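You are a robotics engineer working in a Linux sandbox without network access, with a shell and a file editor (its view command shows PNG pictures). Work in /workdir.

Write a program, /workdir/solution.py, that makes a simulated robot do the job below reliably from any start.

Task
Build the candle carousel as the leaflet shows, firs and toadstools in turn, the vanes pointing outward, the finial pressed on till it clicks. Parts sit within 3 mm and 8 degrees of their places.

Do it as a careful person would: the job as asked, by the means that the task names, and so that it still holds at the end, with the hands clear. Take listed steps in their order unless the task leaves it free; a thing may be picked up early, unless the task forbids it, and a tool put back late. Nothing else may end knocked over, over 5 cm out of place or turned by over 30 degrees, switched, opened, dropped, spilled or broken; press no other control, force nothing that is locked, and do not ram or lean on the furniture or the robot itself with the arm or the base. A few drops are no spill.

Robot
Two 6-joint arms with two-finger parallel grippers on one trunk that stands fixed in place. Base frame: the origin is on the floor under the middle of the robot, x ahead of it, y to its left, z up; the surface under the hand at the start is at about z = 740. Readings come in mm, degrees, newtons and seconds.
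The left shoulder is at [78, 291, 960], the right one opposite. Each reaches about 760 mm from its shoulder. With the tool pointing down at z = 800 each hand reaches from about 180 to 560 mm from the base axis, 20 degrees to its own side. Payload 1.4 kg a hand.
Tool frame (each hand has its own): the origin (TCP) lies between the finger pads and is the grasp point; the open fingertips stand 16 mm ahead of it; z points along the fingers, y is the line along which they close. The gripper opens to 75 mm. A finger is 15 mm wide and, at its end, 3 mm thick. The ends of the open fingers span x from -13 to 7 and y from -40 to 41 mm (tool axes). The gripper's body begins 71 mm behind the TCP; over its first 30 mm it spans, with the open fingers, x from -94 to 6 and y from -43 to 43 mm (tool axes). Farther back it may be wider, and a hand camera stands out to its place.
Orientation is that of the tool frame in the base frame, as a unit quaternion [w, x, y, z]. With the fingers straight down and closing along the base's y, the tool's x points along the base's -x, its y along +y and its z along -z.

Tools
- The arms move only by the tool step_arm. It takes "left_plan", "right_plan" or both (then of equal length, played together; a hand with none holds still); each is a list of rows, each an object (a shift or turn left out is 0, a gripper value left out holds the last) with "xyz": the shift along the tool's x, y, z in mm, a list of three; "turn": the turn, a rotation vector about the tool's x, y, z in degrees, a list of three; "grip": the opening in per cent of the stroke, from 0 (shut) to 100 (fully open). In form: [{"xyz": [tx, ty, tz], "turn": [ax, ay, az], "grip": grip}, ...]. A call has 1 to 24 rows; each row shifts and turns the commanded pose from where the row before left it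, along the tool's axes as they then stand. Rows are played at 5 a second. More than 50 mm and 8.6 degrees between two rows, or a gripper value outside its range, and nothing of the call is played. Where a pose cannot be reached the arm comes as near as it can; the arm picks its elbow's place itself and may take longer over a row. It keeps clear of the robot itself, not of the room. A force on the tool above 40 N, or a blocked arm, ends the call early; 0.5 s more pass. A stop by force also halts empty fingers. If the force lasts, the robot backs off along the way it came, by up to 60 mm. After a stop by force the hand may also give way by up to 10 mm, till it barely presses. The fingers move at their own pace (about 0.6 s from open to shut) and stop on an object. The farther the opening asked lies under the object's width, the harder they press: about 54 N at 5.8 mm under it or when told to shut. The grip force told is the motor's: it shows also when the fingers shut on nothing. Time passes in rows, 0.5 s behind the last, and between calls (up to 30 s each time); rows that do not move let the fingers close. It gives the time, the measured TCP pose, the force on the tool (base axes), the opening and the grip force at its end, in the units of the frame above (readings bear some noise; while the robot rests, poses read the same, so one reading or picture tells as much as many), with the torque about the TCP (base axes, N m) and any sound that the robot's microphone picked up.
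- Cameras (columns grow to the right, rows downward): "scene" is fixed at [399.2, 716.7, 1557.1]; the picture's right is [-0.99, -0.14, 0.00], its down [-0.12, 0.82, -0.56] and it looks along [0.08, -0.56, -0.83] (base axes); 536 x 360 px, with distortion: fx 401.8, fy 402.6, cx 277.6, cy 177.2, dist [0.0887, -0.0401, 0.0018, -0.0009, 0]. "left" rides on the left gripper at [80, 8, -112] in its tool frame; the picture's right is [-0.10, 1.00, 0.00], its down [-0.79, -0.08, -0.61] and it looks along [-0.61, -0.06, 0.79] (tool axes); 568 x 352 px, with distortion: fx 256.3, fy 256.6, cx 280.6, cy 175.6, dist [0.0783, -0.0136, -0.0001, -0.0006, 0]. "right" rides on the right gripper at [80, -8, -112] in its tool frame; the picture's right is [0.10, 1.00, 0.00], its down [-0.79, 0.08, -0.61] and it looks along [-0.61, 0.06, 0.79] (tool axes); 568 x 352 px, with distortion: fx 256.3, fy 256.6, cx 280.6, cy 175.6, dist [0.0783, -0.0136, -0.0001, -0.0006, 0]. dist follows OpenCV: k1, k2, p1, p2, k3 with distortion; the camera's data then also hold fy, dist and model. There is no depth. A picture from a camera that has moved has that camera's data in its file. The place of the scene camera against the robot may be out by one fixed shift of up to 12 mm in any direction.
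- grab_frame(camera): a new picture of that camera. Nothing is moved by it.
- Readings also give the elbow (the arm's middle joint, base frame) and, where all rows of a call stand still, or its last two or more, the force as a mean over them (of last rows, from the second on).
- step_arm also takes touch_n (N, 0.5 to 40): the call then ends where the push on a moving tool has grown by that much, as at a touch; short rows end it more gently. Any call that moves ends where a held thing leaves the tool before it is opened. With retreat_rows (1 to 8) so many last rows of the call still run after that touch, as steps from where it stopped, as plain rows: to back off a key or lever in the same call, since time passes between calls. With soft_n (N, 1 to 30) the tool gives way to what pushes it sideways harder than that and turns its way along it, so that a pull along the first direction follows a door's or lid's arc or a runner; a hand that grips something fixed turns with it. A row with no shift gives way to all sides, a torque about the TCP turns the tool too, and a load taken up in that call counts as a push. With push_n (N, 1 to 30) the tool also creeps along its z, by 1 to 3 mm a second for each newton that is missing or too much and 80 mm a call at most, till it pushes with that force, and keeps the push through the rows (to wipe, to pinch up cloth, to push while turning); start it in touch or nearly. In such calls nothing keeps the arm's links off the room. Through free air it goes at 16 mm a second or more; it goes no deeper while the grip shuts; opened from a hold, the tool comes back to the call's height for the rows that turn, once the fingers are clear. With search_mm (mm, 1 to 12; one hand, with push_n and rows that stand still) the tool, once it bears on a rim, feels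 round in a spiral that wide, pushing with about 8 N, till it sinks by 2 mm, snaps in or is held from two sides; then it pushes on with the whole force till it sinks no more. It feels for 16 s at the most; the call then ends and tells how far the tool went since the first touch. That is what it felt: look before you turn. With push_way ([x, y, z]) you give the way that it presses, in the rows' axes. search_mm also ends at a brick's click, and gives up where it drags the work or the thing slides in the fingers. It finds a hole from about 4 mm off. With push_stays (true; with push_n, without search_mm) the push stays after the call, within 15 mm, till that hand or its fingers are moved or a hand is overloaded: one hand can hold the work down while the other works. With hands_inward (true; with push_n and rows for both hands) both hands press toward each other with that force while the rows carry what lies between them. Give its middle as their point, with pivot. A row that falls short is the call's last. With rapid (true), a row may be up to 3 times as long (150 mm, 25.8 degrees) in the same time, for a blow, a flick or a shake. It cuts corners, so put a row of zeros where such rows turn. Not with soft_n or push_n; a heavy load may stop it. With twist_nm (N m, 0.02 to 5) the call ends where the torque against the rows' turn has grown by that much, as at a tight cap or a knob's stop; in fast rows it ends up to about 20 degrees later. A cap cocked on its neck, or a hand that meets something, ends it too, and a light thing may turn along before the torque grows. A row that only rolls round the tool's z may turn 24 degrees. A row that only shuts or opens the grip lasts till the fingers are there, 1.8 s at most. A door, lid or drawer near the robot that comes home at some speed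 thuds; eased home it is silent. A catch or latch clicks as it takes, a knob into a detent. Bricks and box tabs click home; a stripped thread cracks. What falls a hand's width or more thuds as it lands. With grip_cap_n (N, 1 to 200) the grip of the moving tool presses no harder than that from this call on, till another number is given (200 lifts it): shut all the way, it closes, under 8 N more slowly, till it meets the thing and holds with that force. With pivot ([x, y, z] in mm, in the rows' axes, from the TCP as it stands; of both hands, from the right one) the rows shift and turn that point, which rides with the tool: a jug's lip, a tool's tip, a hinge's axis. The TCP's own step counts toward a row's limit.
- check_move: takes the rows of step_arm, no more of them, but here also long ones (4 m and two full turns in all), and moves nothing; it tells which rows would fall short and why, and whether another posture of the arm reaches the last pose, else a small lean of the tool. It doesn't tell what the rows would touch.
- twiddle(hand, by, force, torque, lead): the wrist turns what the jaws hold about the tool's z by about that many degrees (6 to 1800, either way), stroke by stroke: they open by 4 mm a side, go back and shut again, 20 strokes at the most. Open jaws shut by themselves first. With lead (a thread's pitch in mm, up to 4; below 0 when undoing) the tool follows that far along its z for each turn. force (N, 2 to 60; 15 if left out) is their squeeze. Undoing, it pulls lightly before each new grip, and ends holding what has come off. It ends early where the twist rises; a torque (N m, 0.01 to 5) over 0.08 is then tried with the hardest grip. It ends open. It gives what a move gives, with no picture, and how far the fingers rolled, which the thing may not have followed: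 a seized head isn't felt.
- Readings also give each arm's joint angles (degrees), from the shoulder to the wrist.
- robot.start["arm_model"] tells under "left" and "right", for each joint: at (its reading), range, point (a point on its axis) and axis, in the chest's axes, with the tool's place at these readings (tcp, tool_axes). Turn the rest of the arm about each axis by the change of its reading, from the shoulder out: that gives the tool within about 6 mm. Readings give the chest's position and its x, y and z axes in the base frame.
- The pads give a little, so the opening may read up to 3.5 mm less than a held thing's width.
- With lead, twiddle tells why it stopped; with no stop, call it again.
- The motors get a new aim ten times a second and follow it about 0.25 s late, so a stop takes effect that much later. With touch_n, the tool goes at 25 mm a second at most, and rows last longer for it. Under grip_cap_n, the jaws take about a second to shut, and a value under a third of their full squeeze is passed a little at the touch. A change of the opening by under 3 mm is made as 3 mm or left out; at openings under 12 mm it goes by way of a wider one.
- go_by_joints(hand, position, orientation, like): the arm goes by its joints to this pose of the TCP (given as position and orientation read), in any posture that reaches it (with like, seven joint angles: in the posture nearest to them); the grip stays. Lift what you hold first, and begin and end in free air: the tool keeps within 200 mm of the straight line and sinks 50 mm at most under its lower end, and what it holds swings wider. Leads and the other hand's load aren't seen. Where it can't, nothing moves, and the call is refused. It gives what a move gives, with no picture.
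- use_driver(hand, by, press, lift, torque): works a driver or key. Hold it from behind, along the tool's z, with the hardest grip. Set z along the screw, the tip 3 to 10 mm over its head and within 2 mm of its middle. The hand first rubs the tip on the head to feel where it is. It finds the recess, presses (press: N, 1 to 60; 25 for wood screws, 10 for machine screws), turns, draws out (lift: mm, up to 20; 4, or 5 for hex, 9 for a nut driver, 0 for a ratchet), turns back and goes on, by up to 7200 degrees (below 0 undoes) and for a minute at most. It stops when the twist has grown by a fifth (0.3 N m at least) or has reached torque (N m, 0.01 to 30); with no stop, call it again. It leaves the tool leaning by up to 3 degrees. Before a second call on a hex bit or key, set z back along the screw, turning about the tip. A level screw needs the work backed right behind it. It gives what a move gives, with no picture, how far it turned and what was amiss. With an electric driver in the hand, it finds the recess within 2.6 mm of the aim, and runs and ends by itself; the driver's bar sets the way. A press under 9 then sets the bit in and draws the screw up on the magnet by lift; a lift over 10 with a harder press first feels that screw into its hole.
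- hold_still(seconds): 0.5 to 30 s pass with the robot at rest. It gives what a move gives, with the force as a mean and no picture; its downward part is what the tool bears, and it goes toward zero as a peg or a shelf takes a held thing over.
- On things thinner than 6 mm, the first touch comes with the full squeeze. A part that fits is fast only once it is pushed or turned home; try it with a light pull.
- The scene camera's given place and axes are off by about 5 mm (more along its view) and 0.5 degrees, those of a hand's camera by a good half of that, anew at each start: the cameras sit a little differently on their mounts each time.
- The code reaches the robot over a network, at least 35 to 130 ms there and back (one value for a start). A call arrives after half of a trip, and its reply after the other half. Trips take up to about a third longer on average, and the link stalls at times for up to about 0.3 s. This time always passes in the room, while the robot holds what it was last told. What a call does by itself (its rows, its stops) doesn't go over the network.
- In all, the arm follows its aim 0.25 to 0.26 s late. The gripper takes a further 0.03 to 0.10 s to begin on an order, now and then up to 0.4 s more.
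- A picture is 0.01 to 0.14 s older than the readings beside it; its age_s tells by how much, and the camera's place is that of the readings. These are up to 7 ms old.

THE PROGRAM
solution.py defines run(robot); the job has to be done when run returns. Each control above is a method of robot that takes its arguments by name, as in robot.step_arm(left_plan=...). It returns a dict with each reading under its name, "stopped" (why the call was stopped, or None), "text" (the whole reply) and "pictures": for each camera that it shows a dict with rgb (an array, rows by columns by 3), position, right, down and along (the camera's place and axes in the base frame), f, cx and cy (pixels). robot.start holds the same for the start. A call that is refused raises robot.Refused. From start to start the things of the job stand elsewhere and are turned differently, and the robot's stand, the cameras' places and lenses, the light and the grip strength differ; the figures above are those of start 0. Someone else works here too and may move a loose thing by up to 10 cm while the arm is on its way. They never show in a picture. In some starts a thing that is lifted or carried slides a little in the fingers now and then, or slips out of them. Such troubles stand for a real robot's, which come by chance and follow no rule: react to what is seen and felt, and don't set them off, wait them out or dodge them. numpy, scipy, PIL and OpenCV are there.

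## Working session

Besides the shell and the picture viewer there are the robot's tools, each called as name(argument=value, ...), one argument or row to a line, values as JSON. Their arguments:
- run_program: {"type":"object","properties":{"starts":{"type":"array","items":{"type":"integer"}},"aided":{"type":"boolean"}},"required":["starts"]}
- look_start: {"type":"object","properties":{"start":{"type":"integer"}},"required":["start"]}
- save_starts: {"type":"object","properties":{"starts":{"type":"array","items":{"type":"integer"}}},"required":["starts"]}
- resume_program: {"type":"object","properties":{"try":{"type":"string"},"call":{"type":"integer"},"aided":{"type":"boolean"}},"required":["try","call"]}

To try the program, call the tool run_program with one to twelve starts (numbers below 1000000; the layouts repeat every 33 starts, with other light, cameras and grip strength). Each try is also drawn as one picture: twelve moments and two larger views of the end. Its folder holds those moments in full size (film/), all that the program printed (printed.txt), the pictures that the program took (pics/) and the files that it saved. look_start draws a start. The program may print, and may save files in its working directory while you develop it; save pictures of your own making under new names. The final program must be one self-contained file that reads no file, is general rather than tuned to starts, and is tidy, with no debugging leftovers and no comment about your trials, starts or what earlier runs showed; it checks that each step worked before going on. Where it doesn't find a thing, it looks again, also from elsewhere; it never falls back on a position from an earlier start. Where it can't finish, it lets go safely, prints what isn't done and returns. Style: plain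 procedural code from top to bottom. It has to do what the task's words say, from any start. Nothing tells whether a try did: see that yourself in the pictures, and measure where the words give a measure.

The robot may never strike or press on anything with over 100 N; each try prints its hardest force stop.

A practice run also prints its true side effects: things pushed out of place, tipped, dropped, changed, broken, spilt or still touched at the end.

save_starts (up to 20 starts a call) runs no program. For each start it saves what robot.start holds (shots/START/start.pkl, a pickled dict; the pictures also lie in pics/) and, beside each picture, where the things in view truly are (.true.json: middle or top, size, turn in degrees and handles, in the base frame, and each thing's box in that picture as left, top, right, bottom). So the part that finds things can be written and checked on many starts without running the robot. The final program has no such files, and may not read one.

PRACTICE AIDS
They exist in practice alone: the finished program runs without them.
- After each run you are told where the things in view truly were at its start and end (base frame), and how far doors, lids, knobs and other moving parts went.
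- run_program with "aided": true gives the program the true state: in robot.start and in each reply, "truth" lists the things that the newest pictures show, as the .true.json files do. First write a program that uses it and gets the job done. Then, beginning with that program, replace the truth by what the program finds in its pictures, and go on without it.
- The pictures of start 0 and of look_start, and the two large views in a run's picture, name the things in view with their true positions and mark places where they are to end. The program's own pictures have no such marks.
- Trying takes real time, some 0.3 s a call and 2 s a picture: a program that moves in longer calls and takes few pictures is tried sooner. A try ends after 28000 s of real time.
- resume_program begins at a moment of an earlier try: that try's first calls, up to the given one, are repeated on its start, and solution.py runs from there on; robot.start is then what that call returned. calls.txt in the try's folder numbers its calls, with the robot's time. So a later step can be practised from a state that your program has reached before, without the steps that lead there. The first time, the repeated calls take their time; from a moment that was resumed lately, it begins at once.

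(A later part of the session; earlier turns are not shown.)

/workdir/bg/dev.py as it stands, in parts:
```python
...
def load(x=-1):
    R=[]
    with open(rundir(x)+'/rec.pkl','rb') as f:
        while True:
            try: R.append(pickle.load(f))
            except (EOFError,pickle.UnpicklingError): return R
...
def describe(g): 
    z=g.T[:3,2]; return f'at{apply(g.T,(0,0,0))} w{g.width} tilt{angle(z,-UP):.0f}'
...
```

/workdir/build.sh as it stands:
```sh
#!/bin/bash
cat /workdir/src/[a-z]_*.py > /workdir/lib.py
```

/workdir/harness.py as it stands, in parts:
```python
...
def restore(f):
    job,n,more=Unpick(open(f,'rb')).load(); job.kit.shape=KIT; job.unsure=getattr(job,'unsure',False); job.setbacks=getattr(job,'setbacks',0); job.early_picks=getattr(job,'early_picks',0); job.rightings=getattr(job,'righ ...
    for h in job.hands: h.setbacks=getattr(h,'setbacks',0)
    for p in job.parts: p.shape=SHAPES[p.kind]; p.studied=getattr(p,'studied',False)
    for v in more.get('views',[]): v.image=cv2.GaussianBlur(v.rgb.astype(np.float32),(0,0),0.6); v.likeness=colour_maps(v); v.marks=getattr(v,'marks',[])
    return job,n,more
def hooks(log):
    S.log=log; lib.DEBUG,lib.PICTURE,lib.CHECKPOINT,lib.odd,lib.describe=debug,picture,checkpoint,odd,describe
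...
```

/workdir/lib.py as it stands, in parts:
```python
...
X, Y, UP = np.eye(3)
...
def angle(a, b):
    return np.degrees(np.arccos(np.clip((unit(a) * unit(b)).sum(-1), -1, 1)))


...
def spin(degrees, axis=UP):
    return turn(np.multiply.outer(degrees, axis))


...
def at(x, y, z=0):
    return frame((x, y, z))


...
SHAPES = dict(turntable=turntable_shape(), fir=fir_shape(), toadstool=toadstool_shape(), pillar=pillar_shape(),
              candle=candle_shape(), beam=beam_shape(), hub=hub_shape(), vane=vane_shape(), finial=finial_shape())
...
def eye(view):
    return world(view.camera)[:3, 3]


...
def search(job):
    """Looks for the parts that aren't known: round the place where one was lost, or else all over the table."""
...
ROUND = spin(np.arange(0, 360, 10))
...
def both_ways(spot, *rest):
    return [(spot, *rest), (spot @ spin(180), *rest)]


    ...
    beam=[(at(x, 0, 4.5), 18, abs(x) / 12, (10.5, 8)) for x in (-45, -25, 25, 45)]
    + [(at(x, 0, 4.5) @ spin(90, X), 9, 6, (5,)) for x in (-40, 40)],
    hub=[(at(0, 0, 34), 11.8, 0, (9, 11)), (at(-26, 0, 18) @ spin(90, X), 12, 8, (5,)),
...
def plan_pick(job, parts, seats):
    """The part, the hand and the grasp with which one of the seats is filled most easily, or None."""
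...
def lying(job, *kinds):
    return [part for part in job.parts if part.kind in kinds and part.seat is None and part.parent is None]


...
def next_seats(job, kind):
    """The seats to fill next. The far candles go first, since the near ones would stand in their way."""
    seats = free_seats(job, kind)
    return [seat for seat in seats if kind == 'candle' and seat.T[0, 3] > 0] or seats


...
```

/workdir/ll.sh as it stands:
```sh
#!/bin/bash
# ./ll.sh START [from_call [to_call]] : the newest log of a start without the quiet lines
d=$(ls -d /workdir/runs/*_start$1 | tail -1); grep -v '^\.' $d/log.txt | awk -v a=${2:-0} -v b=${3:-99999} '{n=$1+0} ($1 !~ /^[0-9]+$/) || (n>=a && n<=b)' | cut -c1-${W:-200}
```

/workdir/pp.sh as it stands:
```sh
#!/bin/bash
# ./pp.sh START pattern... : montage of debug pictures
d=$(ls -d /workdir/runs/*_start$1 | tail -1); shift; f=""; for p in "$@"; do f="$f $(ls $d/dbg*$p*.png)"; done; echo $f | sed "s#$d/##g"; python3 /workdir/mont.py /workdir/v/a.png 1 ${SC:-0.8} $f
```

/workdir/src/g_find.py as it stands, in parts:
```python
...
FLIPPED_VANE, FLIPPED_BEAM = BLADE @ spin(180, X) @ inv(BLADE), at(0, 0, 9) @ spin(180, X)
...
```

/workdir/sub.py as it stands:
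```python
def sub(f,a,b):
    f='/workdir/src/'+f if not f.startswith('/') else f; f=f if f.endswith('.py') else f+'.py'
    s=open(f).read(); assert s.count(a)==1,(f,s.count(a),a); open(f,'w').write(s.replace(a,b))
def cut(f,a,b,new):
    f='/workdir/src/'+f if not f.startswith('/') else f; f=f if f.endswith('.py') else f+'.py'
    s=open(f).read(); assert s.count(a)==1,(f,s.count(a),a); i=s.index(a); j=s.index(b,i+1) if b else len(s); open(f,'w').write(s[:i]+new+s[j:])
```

run_program(
  starts=[208,209,211,212,213,215,216],
  aided=true,
)

```text
start 208: the program ran to its end; ended at 2835 s after 1475 calls; force stops 0; side effects: none; picture: runs/035_start208/film.png
truly, at the start (base frame, mm): spindle turntable middle [612.0, 354.0, 824.0], turned -171.0 degrees; fir figure middle [462.0, 601.0, 767.0], turned -133.0 degrees; toadstool figure middle [474.0, 458.0, 771.0], turned -90.0 degrees; fir figure middle [370.0, 399.0, 776.0], turned 36.0 degrees; toadstool figure middle [326.0, 236.0, 769.0], turned 68.0 degrees; turned pillar middle [574.0, 519.0, 810.0], turned -90.0 degrees; turned pillar middle [574.0, 463.0, 810.0], turned -90.0 degrees; top beam middle [396.0, 546.0, 753.0], turned 93.0 degrees; small candle middle [374.0, 241.0, 780.0], turned -90.0 degrees; small candle middle [374.0, 191.0, 780.0], turned -90.0 degrees; small candle middle [374.0, 141.0, 780.0], turned -90.0 degrees; small candle middle [374.0, 91.0, 780.0], turned -90.0 degrees; fan hub middle [341.0, -7.0, 773.0], turned 1.0 degrees; fan vane middle [478.0, 1.0, 760.0], turned 87.0 degrees; fan vane middle [540.0, -34.0, 764.0], turned -90.0 degrees; fan vane middle [674.0, -65.0, 754.0], turned 17.0 degrees
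truly, at the end (base frame, mm): spindle turntable middle [538.0, 166.0, 832.0], turned 113.0 degrees; fir figure middle [550.0, 196.0, 811.0], turned 106.0 degrees; toadstool figure middle [569.0, 153.0, 803.0], turned 131.0 degrees; fir figure middle [526.0, 135.0, 811.0], turned -138.0 degrees; toadstool figure middle [507.0, 178.0, 803.0], turned 0.0 degrees; turned pillar middle [537.0, 98.0, 814.0], turned -109.0 degrees; turned pillar middle [537.0, 234.0, 814.0], turned -119.0 degrees; top beam middle [537.0, 166.0, 866.0], turned -90.0 degrees; small candle middle [591.0, 112.0, 798.0], turned -60.0 degrees; small candle middle [484.0, 112.0, 798.0], turned -90.0 degrees; small candle middle [484.0, 219.0, 798.0], turned -82.0 degrees; small candle middle [591.0, 219.0, 798.0], turned -50.0 degrees; fan hub middle [537.0, 165.0, 911.0], turned -97.0 degrees; fan vane middle [595.0, 190.0, 912.0], turned 23.0 degrees; fan vane middle [487.0, 203.0, 911.0], turned 143.0 degrees; fan vane middle [530.0, 103.0, 911.0], turned -97.0 degrees
Setback: the right hand does not get round the vane
The carousel is built.

start 209: the program ran to its end; ended at 2412 s after 1241 calls; force stops 0; side effects: none; picture: runs/035_start209/film.png
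truly, at the start (base frame, mm): spindle turntable middle [614.0, 258.0, 815.0], turned -49.0 degrees; fir figure middle [384.0, 446.0, 776.0], turned -70.0 degrees; toadstool figure middle [470.0, 326.0, 769.0], turned -179.0 degrees; fir figure middle [379.0, 299.0, 776.0], turned 129.0 degrees; toadstool figure middle [301.0, 270.0, 769.0], turned -164.0 degrees; turned pillar middle [524.0, 419.0, 810.0], turned -90.0 degrees; turned pillar middle [524.0, 363.0, 810.0], turned -90.0 degrees; top beam middle [339.0, 331.0, 753.0], turned -90.0 degrees; small candle middle [324.0, 141.0, 780.0], turned -90.0 degrees; small candle middle [324.0, 91.0, 780.0], turned -90.0 degrees; small candle middle [324.0, 41.0, 780.0], turned -90.0 degrees; small candle middle [324.0, -9.0, 780.0], turned -90.0 degrees; fan hub middle [310.0, -92.0, 773.0], turned 69.0 degrees; fan vane middle [421.0, -141.0, 755.0], turned -64.0 degrees; fan vane middle [490.0, -134.0, 764.0], turned -90.0 degrees; fan vane middle [647.0, -78.0, 750.0], turned -66.0 degrees
truly, at the end (base frame, mm): spindle turntable middle [487.0, 65.0, 832.0], turned -58.0 degrees; fir figure middle [455.0, 73.0, 811.0], turned -83.0 degrees; toadstool figure middle [495.0, 98.0, 804.0], turned -113.0 degrees; fir figure middle [519.0, 58.0, 811.0], turned 176.0 degrees; toadstool figure middle [480.0, 33.0, 803.0], turned 176.0 degrees; turned pillar middle [487.0, 134.0, 814.0], turned -90.0 degrees; turned pillar middle [487.0, -2.0, 814.0], turned -79.0 degrees; top beam middle [487.0, 66.0, 866.0], turned -90.0 degrees; small candle middle [434.0, 120.0, 798.0], turned -92.0 degrees; small candle middle [542.0, 13.0, 798.0], turned -60.0 degrees; small candle middle [541.0, 120.0, 798.0], turned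 -60.0 degrees; fan hub middle [486.0, 64.0, 911.0], turned 71.0 degrees; fan vane middle [527.0, 16.0, 911.0], turned -49.0 degrees; fan vane middle [465.0, 5.0, 910.0], turned -109.0 degrees; fan vane middle [445.0, 112.0, 912.0], turned 131.0 degrees; fan vane middle [424.0, 52.0, 910.0], turned -169.0 degrees
Setback: the toadstool is not where it was
Setback: the left hand cannot reach its goal
The carousel is built.

start 211: the program ran to its end; ended at 2377 s after 1220 calls; force stops 0; side effects: none; picture: runs/035_start211/film.png
truly, at the start (base frame, mm): spindle turntable middle [520.0, 273.0, 824.0], turned -108.0 degrees; fir figure middle [479.0, 465.0, 776.0], turned -34.0 degrees; toadstool figure middle [443.0, 517.0, 760.0], turned 104.0 degrees; fir figure middle [336.0, 367.0, 776.0], turned -164.0 degrees; toadstool figure middle [234.0, 205.0, 769.0], turned -39.0 degrees; turned pillar middle [474.0, 419.0, 810.0], turned -90.0 degrees; turned pillar middle [474.0, 363.0, 810.0], turned -90.0 degrees; top beam middle [289.0, 331.0, 753.0], turned -90.0 degrees; small candle middle [274.0, 141.0, 780.0], turned -90.0 degrees; small candle middle [274.0, 91.0, 780.0], turned -90.0 degrees; small candle middle [274.0, 41.0, 780.0], turned -90.0 degrees; small candle middle [274.0, -9.0, 780.0], turned -90.0 degrees; fan hub middle [284.0, -140.0, 773.0], turned -22.0 degrees; fan vane middle [374.0, -134.0, 764.0], turned -90.0 degrees; fan vane middle [440.0, -134.0, 764.0], turned -90.0 degrees; fan vane middle [527.0, -88.0, 761.0], turned 93.0 degrees
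truly, at the end (base frame, mm): spindle turntable middle [438.0, 66.0, 832.0], turned -129.0 degrees; fir figure middle [441.0, 33.0, 811.0], turned 137.0 degrees; toadstool figure middle [405.0, 62.0, 803.0], turned 68.0 degrees; fir figure middle [434.0, 98.0, 811.0], turned -130.0 degrees; turned pillar middle [437.0, -2.0, 814.0], turned -109.0 degrees; turned pillar middle [438.0, 134.0, 814.0], turned -121.0 degrees; top beam middle [438.0, 66.0, 866.0], turned -90.0 degrees; small candle middle [384.0, 120.0, 798.0], turned -110.0 degrees; small candle middle [492.0, 119.0, 798.0], turned -71.0 degrees; small candle middle [492.0, 12.0, 798.0], turned -110.0 degrees; small candle middle [384.0, 12.0, 798.0], turned -60.0 degrees; fan hub middle [438.0, 65.0, 911.0], turned 13.0 degrees; fan vane middle [420.0, 5.0, 911.0], turned -107.0 degrees; fan vane middle [481.0, 20.0, 911.0], turned -47.0 degrees; fan vane middle [394.0, 111.0, 911.0], turned 133.0 degrees; fan vane middle [456.0, 126.0, 911.0], turned 73.0 degrees
Setback: the right hand does not get round the vane
Setback: the vane cannot be set from this grasp
The carousel is built.

start 212: the program ran to its end; ended at 2631 s after 1369 calls; force stops 0; side effects: none; picture: runs/035_start212/film.png
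truly, at the start (base frame, mm): spindle turntable middle [659.0, 409.0, 806.0], turned 77.0 degrees; fir figure middle [398.0, 441.0, 776.0], turned -67.0 degrees; toadstool figure middle [460.0, 303.0, 769.0], turned -168.0 degrees; fir figure middle [351.0, 520.0, 751.0], turned -7.0 degrees; toadstool figure middle [290.0, 322.0, 769.0], turned -15.0 degrees; turned pillar middle [524.0, 419.0, 810.0], turned -90.0 degrees; turned pillar middle [524.0, 363.0, 810.0], turned -90.0 degrees; top beam middle [339.0, 331.0, 753.0], turned -90.0 degrees; small candle middle [324.0, 141.0, 780.0], turned -90.0 degrees; small candle middle [324.0, 91.0, 780.0], turned -90.0 degrees; small candle middle [324.0, 41.0, 780.0], turned -90.0 degrees; small candle middle [324.0, -9.0, 780.0], turned -90.0 degrees; fan hub middle [294.0, -133.0, 773.0], turned 101.0 degrees; fan vane middle [424.0, -134.0, 764.0], turned -90.0 degrees; fan vane middle [493.0, -150.0, 759.0], turned -94.0 degrees; fan vane middle [556.0, -134.0, 764.0], turned -90.0 degrees
truly, at the end (base frame, mm): spindle turntable middle [487.0, 66.0, 832.0], turned -49.0 degrees; fir figure middle [489.0, 99.0, 811.0], turned -162.0 degrees; fir figure middle [485.0, 34.0, 811.0], turned 129.0 degrees; toadstool figure middle [454.0, 68.0, 803.0], turned -75.0 degrees; turned pillar middle [488.0, -2.0, 814.0], turned -90.0 degrees; turned pillar middle [488.0, 134.0, 814.0], turned -120.0 degrees; top beam middle [488.0, 66.0, 866.0], turned -90.0 degrees; small candle middle [541.0, 13.0, 798.0], turned -60.0 degrees; small candle middle [541.0, 120.0, 798.0], turned -71.0 degrees; small candle middle [434.0, 120.0, 798.0], turned -91.0 degrees; small candle middle [434.0, 12.0, 798.0], turned -79.0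 degrees; fan hub middle [487.0, 66.0, 911.0], turned 135.0 degrees; fan vane middle [471.0, 5.0, 911.0], turned -105.0 degrees; fan vane middle [548.0, 82.0, 911.0], turned 15.0 degrees; fan vane middle [427.0, 50.0, 911.0], turned -165.0 degrees; fan vane middle [443.0, 111.0, 911.0], turned 135.0 degrees
Setback: the fingers did not close well on the fir
Setback: the vane does not go home
Setback: the vane does not go home
The carousel is built.

start 213: the program ran to its end; ended at 2477 s after 1248 calls; force stops 0; side effects: none; picture: runs/035_start213/film.png
truly, at the start (base frame, mm): spindle turntable middle [499.0, 246.0, 824.0], turned 87.0 degrees; fir figure middle [513.0, 479.0, 767.0], turned 115.0 degrees; toadstool figure middle [267.0, 391.0, 769.0], turned -174.0 degrees; fir figure middle [467.0, 517.0, 767.0], turned -64.0 degrees; toadstool figure middle [214.0, 298.0, 760.0], turned -17.0 degrees; turned pillar middle [474.0, 419.0, 810.0], turned -90.0 degrees; turned pillar middle [474.0, 363.0, 810.0], turned -90.0 degrees; top beam middle [317.0, 308.0, 753.0], turned -81.0 degrees; small candle middle [274.0, 141.0, 780.0], turned -90.0 degrees; small candle middle [274.0, 91.0, 780.0], turned -90.0 degrees; small candle middle [274.0, 41.0, 780.0], turned -90.0 degrees; small candle middle [274.0, -9.0, 780.0], turned -90.0 degrees; fan hub middle [268.0, -99.0, 773.0], turned -120.0 degrees; fan vane middle [207.0, 23.0, 755.0], turned 107.0 degrees; fan vane middle [440.0, -134.0, 764.0], turned -90.0 degrees; fan vane middle [561.0, -91.0, 751.0], turned 34.0 degrees
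truly, at the end (base frame, mm): spindle turntable middle [437.0, 65.0, 832.0], turned 57.0 degrees; fir figure middle [469.0, 72.0, 811.0], turned 15.0 degrees; toadstool figure middle [431.0, 98.0, 804.0], turned 46.0 degrees; fir figure middle [405.0, 59.0, 810.0], turned -78.0 degrees; toadstool figure middle [444.0, 33.0, 803.0], turned -45.0 degrees; turned pillar middle [438.0, -2.0, 814.0], turned -118.0 degrees; turned pillar middle [438.0, 134.0, 814.0], turned -120.0 degrees; top beam middle [437.0, 65.0, 866.0], turned -90.0 degrees; small candle middle [491.0, 120.0, 798.0], turned -80.0 degrees; small candle middle [492.0, 12.0, 798.0], turned -110.0 degrees; small candle middle [384.0, 120.0, 798.0], turned -99.0 degrees; small candle middle [384.0, 12.0, 798.0], turned -59.0 degrees; fan hub middle [435.0, 65.0, 911.0], turned -77.0 degrees; fan vane middle [481.0, 108.0, 913.0], turned 43.0 degrees; fan vane middle [450.0, 3.0, 912.0], turned -77.0 degrees; fan vane middle [421.0, 126.0, 911.0], turned 103.0 degrees
Setback: the right camera cannot see the place of the vane
Setback: the right camera cannot see the place of the vane
Setback: the right camera cannot see the place of the vane
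The carousel is built.

start 215: the program ran to its end; ended at 3407 s after 1695 calls; force stops 0; side effects: none; picture: runs/035_start215/film.png
truly, at the start (base frame, mm): spindle turntable middle [524.0, 216.0, 824.0], turned -90.0 degrees; fir figure middle [471.0, 405.0, 776.0], turned -116.0 degrees; toadstool figure middle [352.0, 433.0, 760.0], turned -2.0 degrees; fir figure middle [486.0, 297.0, 776.0], turned -84.0 degrees; toadstool figure middle [278.0, 129.0, 769.0], turned -18.0 degrees; turned pillar middle [524.0, 369.0, 810.0], turned -90.0 degrees; turned pillar middle [524.0, 313.0, 810.0], turned -90.0 degrees; top beam middle [368.0, 243.0, 753.0], turned -76.0 degrees; small candle middle [324.0, 91.0, 780.0], turned -90.0 degrees; small candle middle [324.0, 41.0, 780.0], turned -90.0 degrees; small candle middle [324.0, -9.0, 780.0], turned -90.0 degrees; small candle middle [324.0, -59.0, 780.0], turned -90.0 degrees; fan hub middle [254.0, -168.0, 766.0], turned -160.0 degrees; fan vane middle [435.0, -178.0, 755.0], turned -106.0 degrees; fan vane middle [490.0, -184.0, 764.0], turned -90.0 degrees; fan vane middle [582.0, -147.0, 758.0], turned 71.0 degrees
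truly, at the end (base frame, mm): spindle turntable middle [488.0, 16.0, 832.0], turned -127.0 degrees; fir figure middle [492.0, -16.0, 811.0], turned 32.0 degrees; toadstool figure middle [520.0, 21.0, 804.0], turned 166.0 degrees; fir figure middle [483.0, 49.0, 811.0], turned -162.0 degrees; toadstool figure middle [455.0, 12.0, 803.0], turned -79.0 degrees; turned pillar middle [487.0, 84.0, 814.0], turned -131.0 degrees; turned pillar middle [487.0, -52.0, 814.0], turned -100.0 degrees; top beam middle [487.0, 16.0, 866.0], turned -90.0 degrees; small candle middle [541.0, 70.0, 798.0], turned -81.0 degrees; small candle middle [434.0, 70.0, 798.0], turned -94.0 degrees; small candle middle [541.0, -38.0, 798.0], turned -110.0 degrees; small candle middle [434.0, -38.0, 798.0], turned -79.0 degrees; fan hub middle [487.0, 16.0, 911.0], turned -111.0 degrees; fan vane middle [447.0, 65.0, 911.0], turned 129.0 degrees; fan vane middle [425.0, 6.0, 911.0], turned -171.0 degrees; fan vane middle [509.0, 75.0, 912.0], turned 69.0 degrees
Setback: the fir does not go home
Setback: it is not to be seen how the fir sits in the hand
Setback: the fingers did not close well on the fir
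Setback: the right hand did not get the fir
Setback: the right hand did not get the fir
Setback: the right hand did not get the fir
Setback: the vane is not in the right hand
Setback: the fingers did not close well on the vane
Setback: the vane does not come up
The carousel is built.

start 216: the program ran to its end; ended at 2892 s after 1494 calls; force stops 0; side effects: none; picture: runs/035_start216/film.png
truly, at the start (base frame, mm): spindle turntable middle [644.0, 261.0, 824.0], turned 94.0 degrees; fir figure middle [533.0, 486.0, 767.0], turned 92.0 degrees; toadstool figure middle [370.0, 418.0, 769.0], turned 58.0 degrees; fir figure middle [534.0, 273.0, 776.0], turned -157.0 degrees; toadstool figure middle [440.0, 262.0, 769.0], turned 139.0 degrees; turned pillar middle [574.0, 419.0, 810.0], turned -90.0 degrees; turned pillar middle [574.0, 363.0, 810.0], turned -90.0 degrees; top beam middle [360.0, 303.0, 753.0], turned -111.0 degrees; small candle middle [374.0, 141.0, 780.0], turned -90.0 degrees; small candle middle [374.0, 91.0, 780.0], turned -90.0 degrees; small candle middle [374.0, 41.0, 780.0], turned -90.0 degrees; small candle middle [374.0, -9.0, 780.0], turned -90.0 degrees; fan hub middle [376.0, -98.0, 773.0], turned -61.0 degrees; fan vane middle [474.0, -134.0, 764.0], turned -90.0 degrees; fan vane middle [540.0, -134.0, 764.0], turned -90.0 degrees; fan vane middle [662.0, -129.0, 750.0], turned -113.0 degrees
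truly, at the end (base frame, mm): spindle turntable middle [538.0, 66.0, 832.0], turned 27.0 degrees; fir figure middle [569.0, 56.0, 811.0], turned -69.0 degrees; toadstool figure middle [527.0, 35.0, 804.0], turned 93.0 degrees; fir figure middle [507.0, 76.0, 811.0], turned 168.0 degrees; toadstool figure middle [548.0, 97.0, 803.0], turned 69.0 degrees; turned pillar middle [538.0, -2.0, 814.0], turned -105.0 degrees; turned pillar middle [538.0, 134.0, 814.0], turned -120.0 degrees; top beam middle [538.0, 66.0, 866.0], turned -90.0 degrees; small candle middle [484.0, 119.0, 798.0], turned -80.0 degrees; small candle middle [592.0, 12.0, 798.0], turned -61.0 degrees; small candle middle [592.0, 119.0, 798.0], turned -71.0 degrees; small candle middle [484.0, 12.0, 798.0], turned -89.0 degrees; fan hub middle [537.0, 66.0, 911.0], turned 153.0 degrees; fan vane middle [590.0, 100.0, 912.0], turned 33.0 degrees; fan vane middle [534.0, 129.0, 911.0], turned 93.0 degrees; fan vane middle [481.0, 95.0, 911.0], turned 153.0 degrees
Setback: the right camera cannot see the place of the toadstool
Setback: the right camera cannot see the place of the toadstool
Setback: the right camera cannot see the place of the toadstool
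Setback: the vane has slid in the right hand
Setback: the right hand does not get round the vane
Setback: there is no way to take a vane
Setback: the vane is not where it was
The carousel is built.
```

```bash
cd /workdir && cat > fin.py <<'E'
import glob,sys,re,collections
for d in sorted(glob.glob(f'/workdir/runs/{sys.argv[1]}_start*')):
    K=collections.defaultdict(list)
    for l in open(d+'/log.txt'):
        m=re.search(r'FINAL (.*) r (\S+) z (\S+) tilt (\S+)',l)
        if m: K[m[1].split()[-1] if 'figure' not in m[1] else m[1].split()[0]].append(tuple(map(float,m.groups()[1:])))
    print(d.split('_')[-1],' | '.join(f"{k[:4]}x{len(v)} r{min(x[0] for x in v):.0f}-{max(x[0] for x in v):.0f} z{min(x[1] for x in v):.0f}-{max(x[1] for x in v):.0f} t{max(x[2] for x in v):.0f}" for k,v in K.items()))
E
python3 fin.py 035; grep -h -E "SHIFT|upright|CRASH" runs/035_start*/log.txt | cut -c1-150
```

```text
start208 hubx1 r1-1 z162-162 t0 | vanex3 r62-63 z162-163 t4 | firx2 r33-33 z62-62 t0 | candx4 r76-76 z49-49 t0 | turnx1 r1-1 z83-83 t0 | toadx2 r33-34 z54-54 t0 | beamx1 r1-1 z117-117 t0 | pillx2 r68-68 z65-65 t0
start209 hubx1 r3-3 z162-162 t1 | vanex4 r62-66 z161-163 t4 | firx2 r32-33 z62-62 t1 | candx4 r76-76 z49-49 t0 | turnx1 r2-2 z83-83 t1 | toadx2 r32-34 z54-55 t1 | beamx1 r1-1 z117-117 t0 | pillx2 r68-68 z65-65 t0
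start211 hubx1 r1-1 z162-162 t0 | vanex3 r63-63 z162-162 t3 | firx2 r32-33 z62-62 t0 | candx4 r76-76 z49-49 t0 | turnx1 r0-0 z83-83 t0 | toadx2 r33-33 z54-54 t0 | beamx1 r0-0 z117-117 t0 | pillx2 r68-68 z65-65 t0
start212 hubx1 r1-1 z162-162 t0 | vanex3 r62-63 z162-162 t3 | firx2 r32-33 z62-62 t0 | candx4 r76-76 z49-49 t0 | turnx1 r1-1 z83-83 t0 | toadx2 r33-34 z54-54 t0 | beamx1 r1-1 z117-117 t0 | pillx2 r68-68 z65-65 t0
start213 hubx1 r3-3 z162-162 t3 | vanex3 r60-64 z162-164 t4 | firx2 r32-34 z61-62 t1 | candx4 r76-76 z49-49 t0 | turnx1 r1-1 z83-83 t1 | toadx2 r33-34 z54-55 t1 | beamx1 r1-1 z117-117 t0 | pillx2 r68-68 z65-65 t0
start215 hubx1 r0-0 z162-162 t0 | vanex3 r63-64 z162-163 t4 | firx2 r32-33 z62-62 t0 | candx4 r76-76 z49-49 t0 | turnx1 r0-0 z83-83 t0 | toadx2 r33-33 z54-55 t0 | beamx1 r0-0 z117-117 t0 | pillx2 r68-68 z65-65 t0
start216 hubx1 r1-1 z162-162 t0 | vanex4 r62-64 z162-163 t4 | firx2 r32-33 z62-62 t0 | candx4 r76-76 z49-49 t0 | turnx1 r0-0 z83-83 t0 | toadx2 r32-33 z54-55 t0 | beamx1 r0-0 z117-117 t180 | pillx2 r68-68 z65-65 t0
```

```bash
cd /workdir && W=140 ./ll.sh 215 | grep -E "SETBACK|fetch|deliver|lay |swap" | sed -n '1,200p' | awk '/fir/ || /vane/ && (/SETBACK/) {print}' | head -40; echo; W=140 ./ll.sh 216 | grep -B2 -A1 "SETBACK" | head -50
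```

```text
 189 fetch fir left 1 7.0 42 at[3.21 -5.57 26.66] w24.4 tilt40 [-2. 281. 27.] 0
 204 deliver fir left 3.5 None None
 226 fetch fir left 7 21.0 33 at[1.17 3.21 28.4 ] w24.4 tilt20 [-16. 389. 27.] 0
 244 deliver fir left inf 40.7 None
 263 deliver fir left 13.4 None None
 330 SETBACK the fir does not go home
 347 lay fir 0 [-172.8 161.3 19.8] 81 2.0
 353 SETBACK it is not to be seen how the fir sits in the hand
 361 fetch fir left 15 15.0 90 at[6.18 -2.25 32.89] w20.4 tilt70 [-177. 171. 11.] 100
 382 SETBACK the fingers did not close well on the fir
 391 fetch fir left 27 15.0 90 at[5.7 -3.29 32.89] w20.4 tilt70 [-183. 175. 11.] 99
 404 deliver fir left inf None (74, 'at[-0.69 -3.94 3.57] w11.6 tilt150')
 423 SETBACK the right hand did not get the fir
 424 deliver fir left inf None (77, 'at[-0.89 5.06 4.37] w11.6 tilt140')
 449 SETBACK the right hand did not get the fir
 450 deliver fir left inf None (75, 'at[-1.37 -2.37 2.98] w11.6 tilt160')
 471 SETBACK the right hand did not get the fir
 472 deliver fir left inf None (76, 'at[-0.89 -5.06 4.37] w11.6 tilt140')
 506 deliver fir right inf None (46, 'at[-3.03 -5.25 34. ] w20.4 tilt60')
 531 deliver fir left 3.4 None None
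 1110 SETBACK the vane is not in the right hand
 1299 SETBACK the fingers did not close well on the vane
 1407 SETBACK the vane does not come up

 290 hold toadstool [(0.69)] 78 23.0 0 [0. 0. -0.1 0. -0.1 -0. ]
 290 deliver toadstool left 4.1 None None
 292 SETBACK the right camera cannot see the place of the toadstool
 292 -- 340s cpu69 499MB 4 seated
--
 303 hold toadstool [(0.67)] 79 23.0 0 [0.5 0. -0.8 -0.1 0.1 0.1]
 303 deliver toadstool left 5.8 None None
 307 SETBACK the right camera cannot see the place of the toadstool
 307 -- 357s cpu72 499MB 4 seated
--
 318 hold toadstool [(0.68)] 78 23.0 0 [0.2 -0. -0.3 -0.1 -0. 0.1]
 318 deliver toadstool left 19.1 None None
 321 SETBACK the right camera cannot see the place of the toadstool
 321 -- 375s cpu75 499MB 4 seated
--
 966 hold vane [(0.52), (0.4)] 112 1.1 2 [0.7 -0.7 -1.6 0.5 0.4 -1.2]
 966 find_held [(0.44), (0.39), (0.38), (0.35), (0.45), (0.41), (0.5), (0.39), (0.45), (0.25)] 0.63 1 [6. -0.2 -6.1 -0.2 7.5 0.3]
 967 SETBACK the vane has slid in the right hand
 967 -- 1112s cpu200 499MB 16 seated
--
 1192 before vane 0.46 123 True [-0.6 0.6 -0.6 -0.6 0.7 -1.4]
 1207 reached vane 0 [-2.1 -5.7 -2. ]
 1208 SETBACK the right hand does not get round the vane
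 1208 -- 1401s cpu247 499MB 18 seated
 1208 SETBACK there is no way to take a vane
 1208 -- 1404s cpu249 499MB 18 seated
--
 1216 fetch vane right 8 41.0 370 at[66.36 -9.01 15.91] w2.0 tilt109 [144. -197. -2.] 66
 1220 before vane 0.19 93 True [-3.8 0.7 -2. 1.7 0.9 3.6]
 1220 SETBACK the vane is not where it was
 1220 -- 1415s cpu253 499MB 18 seated
```

```bash
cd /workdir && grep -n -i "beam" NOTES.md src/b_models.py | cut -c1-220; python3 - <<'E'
import glob,json
for d in sorted(glob.glob('shots/*'),key=lambda s:int(s.split('/')[-1])):
    out=set()
    for f in glob.glob(d+'/**/*.true.json',recursive=True):
        T=json.load(open(f)); T=T if isinstance(T,list) else T.get('things',T)
        for t in T:
            if 'beam' in t['name']: out.add((t.get('tilt'),round(t['centre'][2])))
    print(d[6:],out,end='; ')
E
W=150 ./ll.sh 216 | grep -E "beam" | head -20
```

```text
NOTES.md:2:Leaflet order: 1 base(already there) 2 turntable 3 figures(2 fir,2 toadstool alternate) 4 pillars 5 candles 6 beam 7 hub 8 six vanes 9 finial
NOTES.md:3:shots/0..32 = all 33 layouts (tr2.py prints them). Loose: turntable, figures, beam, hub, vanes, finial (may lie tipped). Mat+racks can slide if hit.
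src/b_models.py:63:def beam_shape():
src/b_models.py:115:              candle=candle_shape(), beam=beam_shape(), hub=hub_shape(), vane=vane_shape(), finial=finial_shape())
src/b_models.py:116:COUNTS = dict(turntable=1, fir=2, toadstool=2, pillar=2, candle=4, beam=1, hub=1, vane=6, finial=1)
0 {(0, 753)}; 1 {(0, 753)}; 2 {(33, 749)}; 3 {(0, 753)}; 4 {(0, 753)}; 5 {(0, 753)}; 6 {(0, 753)}; 7 {(0, 753)}; 8 {(0, 753)}; 9 {(0, 753)}; 10 {(0, 753)}; 11 {(0, 753)}; 12 {(0, 753)}; 13 {(0, 753)}; 14 {(0, 753)}; 15 {(0, 753)}; 16 {(0, 753)}; 17 {(0, 753)}; 18 {(0, 753)}; 19 {(0, 753)}; 20 {(0, 753)}; 21 {(0, 753)}; 22 {(0, 753)}; 23 {(0, 753)}; 24 {(0, 753)}; 25 {(0, 753)}; 26 {(0, 753)}; 27 {(0, 753)}; 28 {(0, 753)}; 29 {(0, 753)}; 30 {(0, 753)}; 31 {(0, 753)}; 32 {(0, 753)};  624 fetch beam left 11 33.0 174 at[-45. 0. 15.] w18 tilt0 [-177. 237. 4.] 0
 628 before beam 0.93 137 True [-0.6 -0. 0.7 -0.2 -0.1 -0. ]
 634 reached beam 0.9 [-0.3 -0.6 -1.6]
 637 hold beam [(0.91)] 104 16.9 0 [0.7 -0.1 -0.6 0.1 -0.2 -0.1]
 638 hold beam [(0.91)] 104 16.9 0 [0.1 0. -0.2 0. 0.1 0. ]
 638 deliver beam left inf None (33, 'at[34.09 0. -0.75] w18 tilt120')
 644 hold beam [(0.85), (0.47)] 141 16.9 0 [-0. -0.1 -0.3 -0.4 0.6 0.1]
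 648 hold beam [(0.86), (0.33)] 132 16.9 0 [-0.3 -0.1 0.1 -0.2 0.5 0.1]
 652 hold beam [(0.87), (0.44)] 149 16.9 0 [0.3 0.2 -0.8 0.9 0.6 0.1]
 656 hold beam [(0.78), (0.28)] 134 16.9 0 [0.8 0.7 -1.6 3.9 0.1 -0. ]
 660 hold beam [(0.81), (0.44)] 148 16.9 0 [-0. -0.1 -0.4 -0.9 0.8 0.1]
 664 hold beam [(0.62), (0.31)] 134 16.9 0 [0.6 -0.1 -1.3 -1.4 0.3 0.1]
 664 reached beam 0 [-2.6 -2.4 0.2]
 672 hold beam [(0.83), (0.79)] 178 17.3 0 [0. -0.3 -1.4 -0.6 -0.1 1. ]
 674 hold beam [(0.86)] 37 17.3 0 [-0.1 -0.1 0.4 -0.4 0.2 0.6]
 674 deliver beam right 2.6 None None
 678 hold beam [(0.85), (0.75)] 228 17.3 0 [-1.4 0.1 1.9 -0.2 0.1 0.1]
 678 hold beam [(0.86), (0.75)] 228 17.3 0 [-0.1 0. 0.2 0. 0. 0. ]
 724 left beam 0.88 287 [0.4 0.1 0.3 -0.1 -0.3 -0.3] []
```

```bash
cd /workdir && sed -n '55,75p' src/b_models.py; grep -l "t180\|beam.*tilt 1[0-9][0-9]" runs/*/log.txt; grep -h "bea\[" runs/03*/log.txt | grep -o "bea\[[^/]*/[0-9]*" | awk -F/ '{print ($2>90)}' | sort | uniq -c
```

```text
                        (7.3, 77), (5.5, 92), (7.95, 98.2), (7.95, 107.7), (2.88, 107.7), (2.88, 118.8),
                        (2.2, 119.8)], WOOD))


def candle_shape():
    return shape(lathe([(5.9, 0), (6.9, 1.5), (6.9, 56), (1.1, 64)], RED))


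def beam_shape():
    half = np.array([(78, -9), (81, -6), (81, 6), (78, 9)])
    holes = [placed(hole(diameter, z, RED, facing), at(x, 0))
             for x, diameter in ((-68, 6.25), (0, 7.2), (68, 6.25)) for z, facing in ((9, 1), (0, -1))]
    return shape(prism(np.r_[half, -half], 0, 9, RED, RED), *holes)


def hub_shape():
    profile = [(7, 0), (7, 12), (37, 12), (37, 24), (7, 24), (5, 40), (2.6, 40), (2.6, 47), (1.9, 48)]
    socket = patch(rectangle(6.16, 6.16), 24, DARK, WOOD)
    return shape(lathe(profile, [WOOD, WOOD, RED, RED] + [WOOD] * 6),
                 *[placed(socket, spin(a) @ at(28, 0)) for a in range(0, 360, 60)])

runs/025_start84/log.txt
runs/027_start102/log.txt
runs/029_start134/log.txt
runs/029_start135/log.txt
runs/030_start168/log.txt
runs/034_start202/log.txt
runs/034_start204/log.txt
runs/035_start216/log.txt
    938 0
    450 1
```

View /workdir/runs/035_start216/film.png

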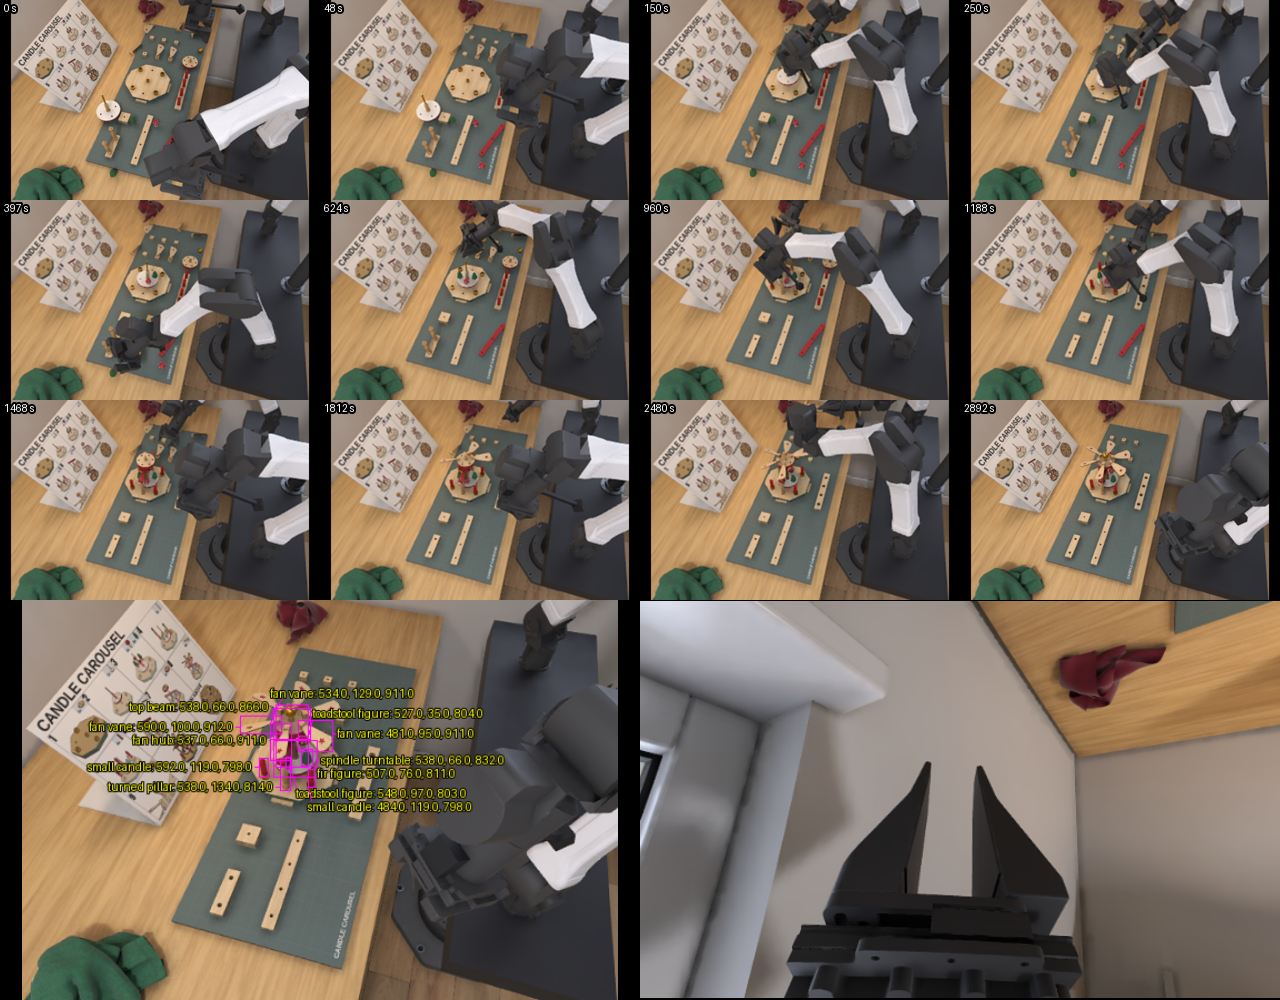

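```bash
cd /workdir && export OMP_NUM_THREADS=1 OPENBLAS_NUM_THREADS=1 && grep -n "FLIPPED_BEAM" src/*.py | cut -c1-200; sed -n '/^def accept/,/^def search_places/p' src/g_find.py; sed -n '/^def refine/,/^def [a-z]/p;/^def resting/,/^def [a-z]/p' src/g_find.py; SC=0.7 ./pp.sh 216 0637_took 0724_left
```

```text
src/g_find.py:23:FLIPPED_VANE, FLIPPED_BEAM = BLADE @ spin(180, X) @ inv(BLADE), at(0, 0, 9) @ spin(180, X)
src/g_find.py:222:        best.T = best.T @ FLIPPED_BEAM
src/h_plan.py:8:SYMMETRY = dict({kind: ROUND for kind in SHAPES}, beam=np.array([np.eye(4), spin(180), FLIPPED_BEAM, FLIPPED_BEAM @ spin(180)]),
def accept(job, part):
    """Adds a part that was found, unless all of its kind are known or its place is taken."""
    taken = [p for p in job.parts if p.kind == part.kind and difference(p.kind, world(p), part.T) < 16]
    if missing(job, part.kind) and not taken and is_possible(job, part):
        job.parts.append(part)


def search_places(job, views, kind, places, slack):
def refine(job, part, views, doubt, widths):
    """Fits a part to views. Returns how well it matches them, leaving out the worst view of every three."""
    bodies = [body for body in scene(job) if body is not part] + [part]
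    lines = fit([(view, part) for view in views], [loose(part, doubt, MARKS[part.kind].point)], bodies, widths)[0]
    return agreement(sorted(lines, key=lambda line: line.match.mean())[len(lines) // 3:])[0]


def levelled(kind, pose):
dbg0637_took.png dbg0724_left.png
```

View /workdir/v/a.png

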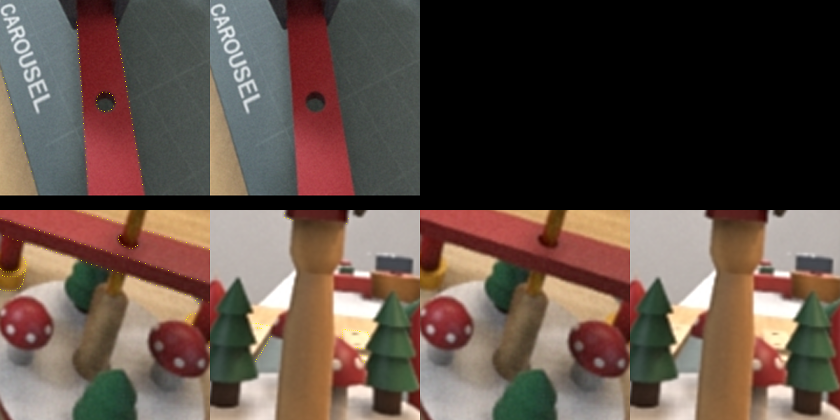

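```bash
cd /workdir && export OMP_NUM_THREADS=1 OPENBLAS_NUM_THREADS=1 && sed -n '205,226p' src/g_find.py && cat > e.py <<'E'
from sub import *
sub('h_plan',"""SYMMETRY = dict({kind: ROUND for kind in SHAPES}, beam=np.array([np.eye(4), spin(180), FLIPPED_BEAM, FLIPPED_BEAM @ spin(180)]),
                vane=spin([0]))""","""SYMMETRY = dict({kind: ROUND for kind in SHAPES}, beam=spin([0, 180]), vane=spin([0]))""")
sub('h_plan',"""    + [(at(x, 0, 4.5) @ spin(90, X), 9, 6, (5,)) for x in (-40, 40)],""","""    + [spot for x in (-40, 40) for spot in both_ways(at(x, 0, 4.5) @ spin(90, X), 9, 6, (5,))],""")
E
python3 e.py; ./build.sh; cat > t.py <<'E'
from harness import *
hooks(open('/dev/null','w'))
for d in sorted(glob.glob('runs/029_start*')+glob.glob('runs/03[045]_start*'))[int(sys.argv[1])::2]:
    L=[l for l in open(d+'/log.txt') if 'fetch beam' in l]
    if not L: continue
    n=int(L[0].split()[0]); f=[c for c in sorted(glob.glob(d+'/ck*.pkl')) if int(c[-8:-4])<=n][-1]
    job,_,_=restore(f); t=time.time()
    p=plan_pick(job,lying(job,'beam'),next_seats(job,'beam'))
    print(d[5:],' '.join(L[0].split()[3:6]),'|',p.hand.name,round(p.effort),np.round(p.onward),describe(p),round(angle(p.part.T[:3,2],UP)),f'{time.time()-t:.1f}s',flush=True)
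E
(timeout 500 python3 t.py 0 > o1.txt &  timeout 500 python3 t.py 1 > o2.txt; wait); sort o1.txt o2.txt
```

```text
        local, planes = apply(inv(world(body)), points), body.shape.planes
        inside |= (planes[..., :3] @ local.T + planes[..., 3:]).max(1).min(0) < 0.5
    return inside.mean() < (0.3 if part.kind in HOMES else 0.15) and on_table(apply(part.T, part.shape.middle))


def best_at(job, views, kind, place, slack):
    """The part of a kind that best explains the views of a place, or None."""
    views, best = views_of(job, views, place, 6), None
    poses = likely_poses(views[:5], kind, place, slack) if len(views) > 1 else []
    for pose in poses + [pose @ FLIPPED_VANE for pose in poses[:2] if kind == 'vane']:
        part = new_part(kind, pose)
        part.match = refine(job, part, views, spread(4, 0.01 if kind == 'finial' else 8), (4, 2.5, 1.5))
        if (best is None or part.match > best.match) and is_possible(job, part):
            best = part
    if best is None:
        return None
    if kind == 'beam' and best.T[2, 2] < 0:
        best.T = best.T @ FLIPPED_BEAM
    if angle(best.T[:3, 2], UP) < 22:
        upright = new_part(kind, levelled(kind, best.T))
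        upright.match = refine(job, upright, views, spread(3, (0.1, 0.1, 3)), (2.5, 1.5))
        lies_flat = kind == 'beam' and upright.match > SURE and abs(ground_gap(upright.shape, upright.T)) < 1.5
029_start134 left 22 30.0 | left 47 49.0 at[-24.84   3.75  15.37] w20.6216226834707 tilt18 32 1.5s
029_start135 left 7 8.0 | left 7 8.0 at[25.  0. 15.] w18 tilt0 0 0.6s
029_start140 left 9 35.0 | left 10 38.0 at[-45.   0.  15.] w18 tilt0 0 3.7s
029_start148 left 5 31.0 | left 5 35.0 at[-46.82   0.    14.84] w18 tilt10 0 1.5s
029_start157 left 13 6.0 | left 15 15.0 at[48.59  0.   14.37] w18 tilt20 0 0.7s
029_start161 left 7 31.0 | left 7 37.0 at[45. -0. 15.] w18 tilt0 0 2.9s
029_start163 left 7 39.0 | left 7 41.0 at[25.  0. 15.] w18 tilt0 0 3.5s
030_start168 left 7 8.0 | left 7 8.0 at[25.  0. 15.] w18 tilt0 0 0.6s
030_start172 left 11 4.0 | left 13 4.0 at[-25.   0.  15.] w18 tilt0 0 0.7s
030_start173 left 11 10.0 | left 12 10.0 at[26.82  0.   14.84] w18 tilt10 0 0.5s
030_start177 left 8 32.0 | left 15 34.0 at[46.82  0.   14.84] w18 tilt10 0 3.0s
030_start181 left 5 32.0 | left 5 36.0 at[46.82 -0.   14.84] w18 tilt10 0 2.3s
030_start190 left 14 6.0 | left 18 15.0 at[48.59  0.   14.37] w18 tilt20 0 0.7s
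030_start194 left 7 31.0 | left 9 35.0 at[-46.82   0.    14.84] w18 tilt10 0 3.4s
034_start198 left 6 7.0 | left 6 7.0 at[-25.   0.  15.] w18 tilt0 0 0.5s
034_start199 left 9 32.0 | left 9 40.0 at[-25.   0.  15.] w18 tilt0 0 2.3s
034_start202 left 8 32.0 | left 14 35.0 at[-46.82   0.    14.84] w18 tilt10 0 2.7s
034_start203 left 9 41.0 | left 9 42.0 at[-25.   0.  15.] w18 tilt0 0 1.8s
034_start204 left 9 31.0 | left 17 34.0 at[-46.82   0.    14.84] w18 tilt10 0 3.2s
034_start205 left 11 4.0 | left 14 4.0 at[-25.   0.  15.] w18 tilt0 0 0.7s
034_start207 left 12 8.0 | left 14 8.0 at[25. -0. 15.] w18 tilt0 0 0.7s
035_start208 left 4 8.0 | left 4 8.0 at[38.25  0.   12.54] w18 tilt40 0 0.4s
035_start209 left 9 10.0 | left 9 10.0 at[45.  0. 15.] w18 tilt0 0 0.6s
035_start211 left 9 12.0 | left 9 12.0 at[-45.   0.  15.] w18 tilt0 0 0.7s
035_start212 left 11 15.0 | left 11 15.0 at[45.  0. 15.] w18 tilt0 0 0.6s
035_start213 left 11 8.0 | left 11 8.0 at[25. -0. 15.] w18 tilt0 0 0.6s
035_start215 left 16 17.0 | left 16 17.0 at[-46.82   0.    14.84] w18 tilt10 0 0.7s
035_start216 left 11 33.0 | left 11 39.0 at[-25.   0.  15.] w18 tilt0 0 3.1s
```

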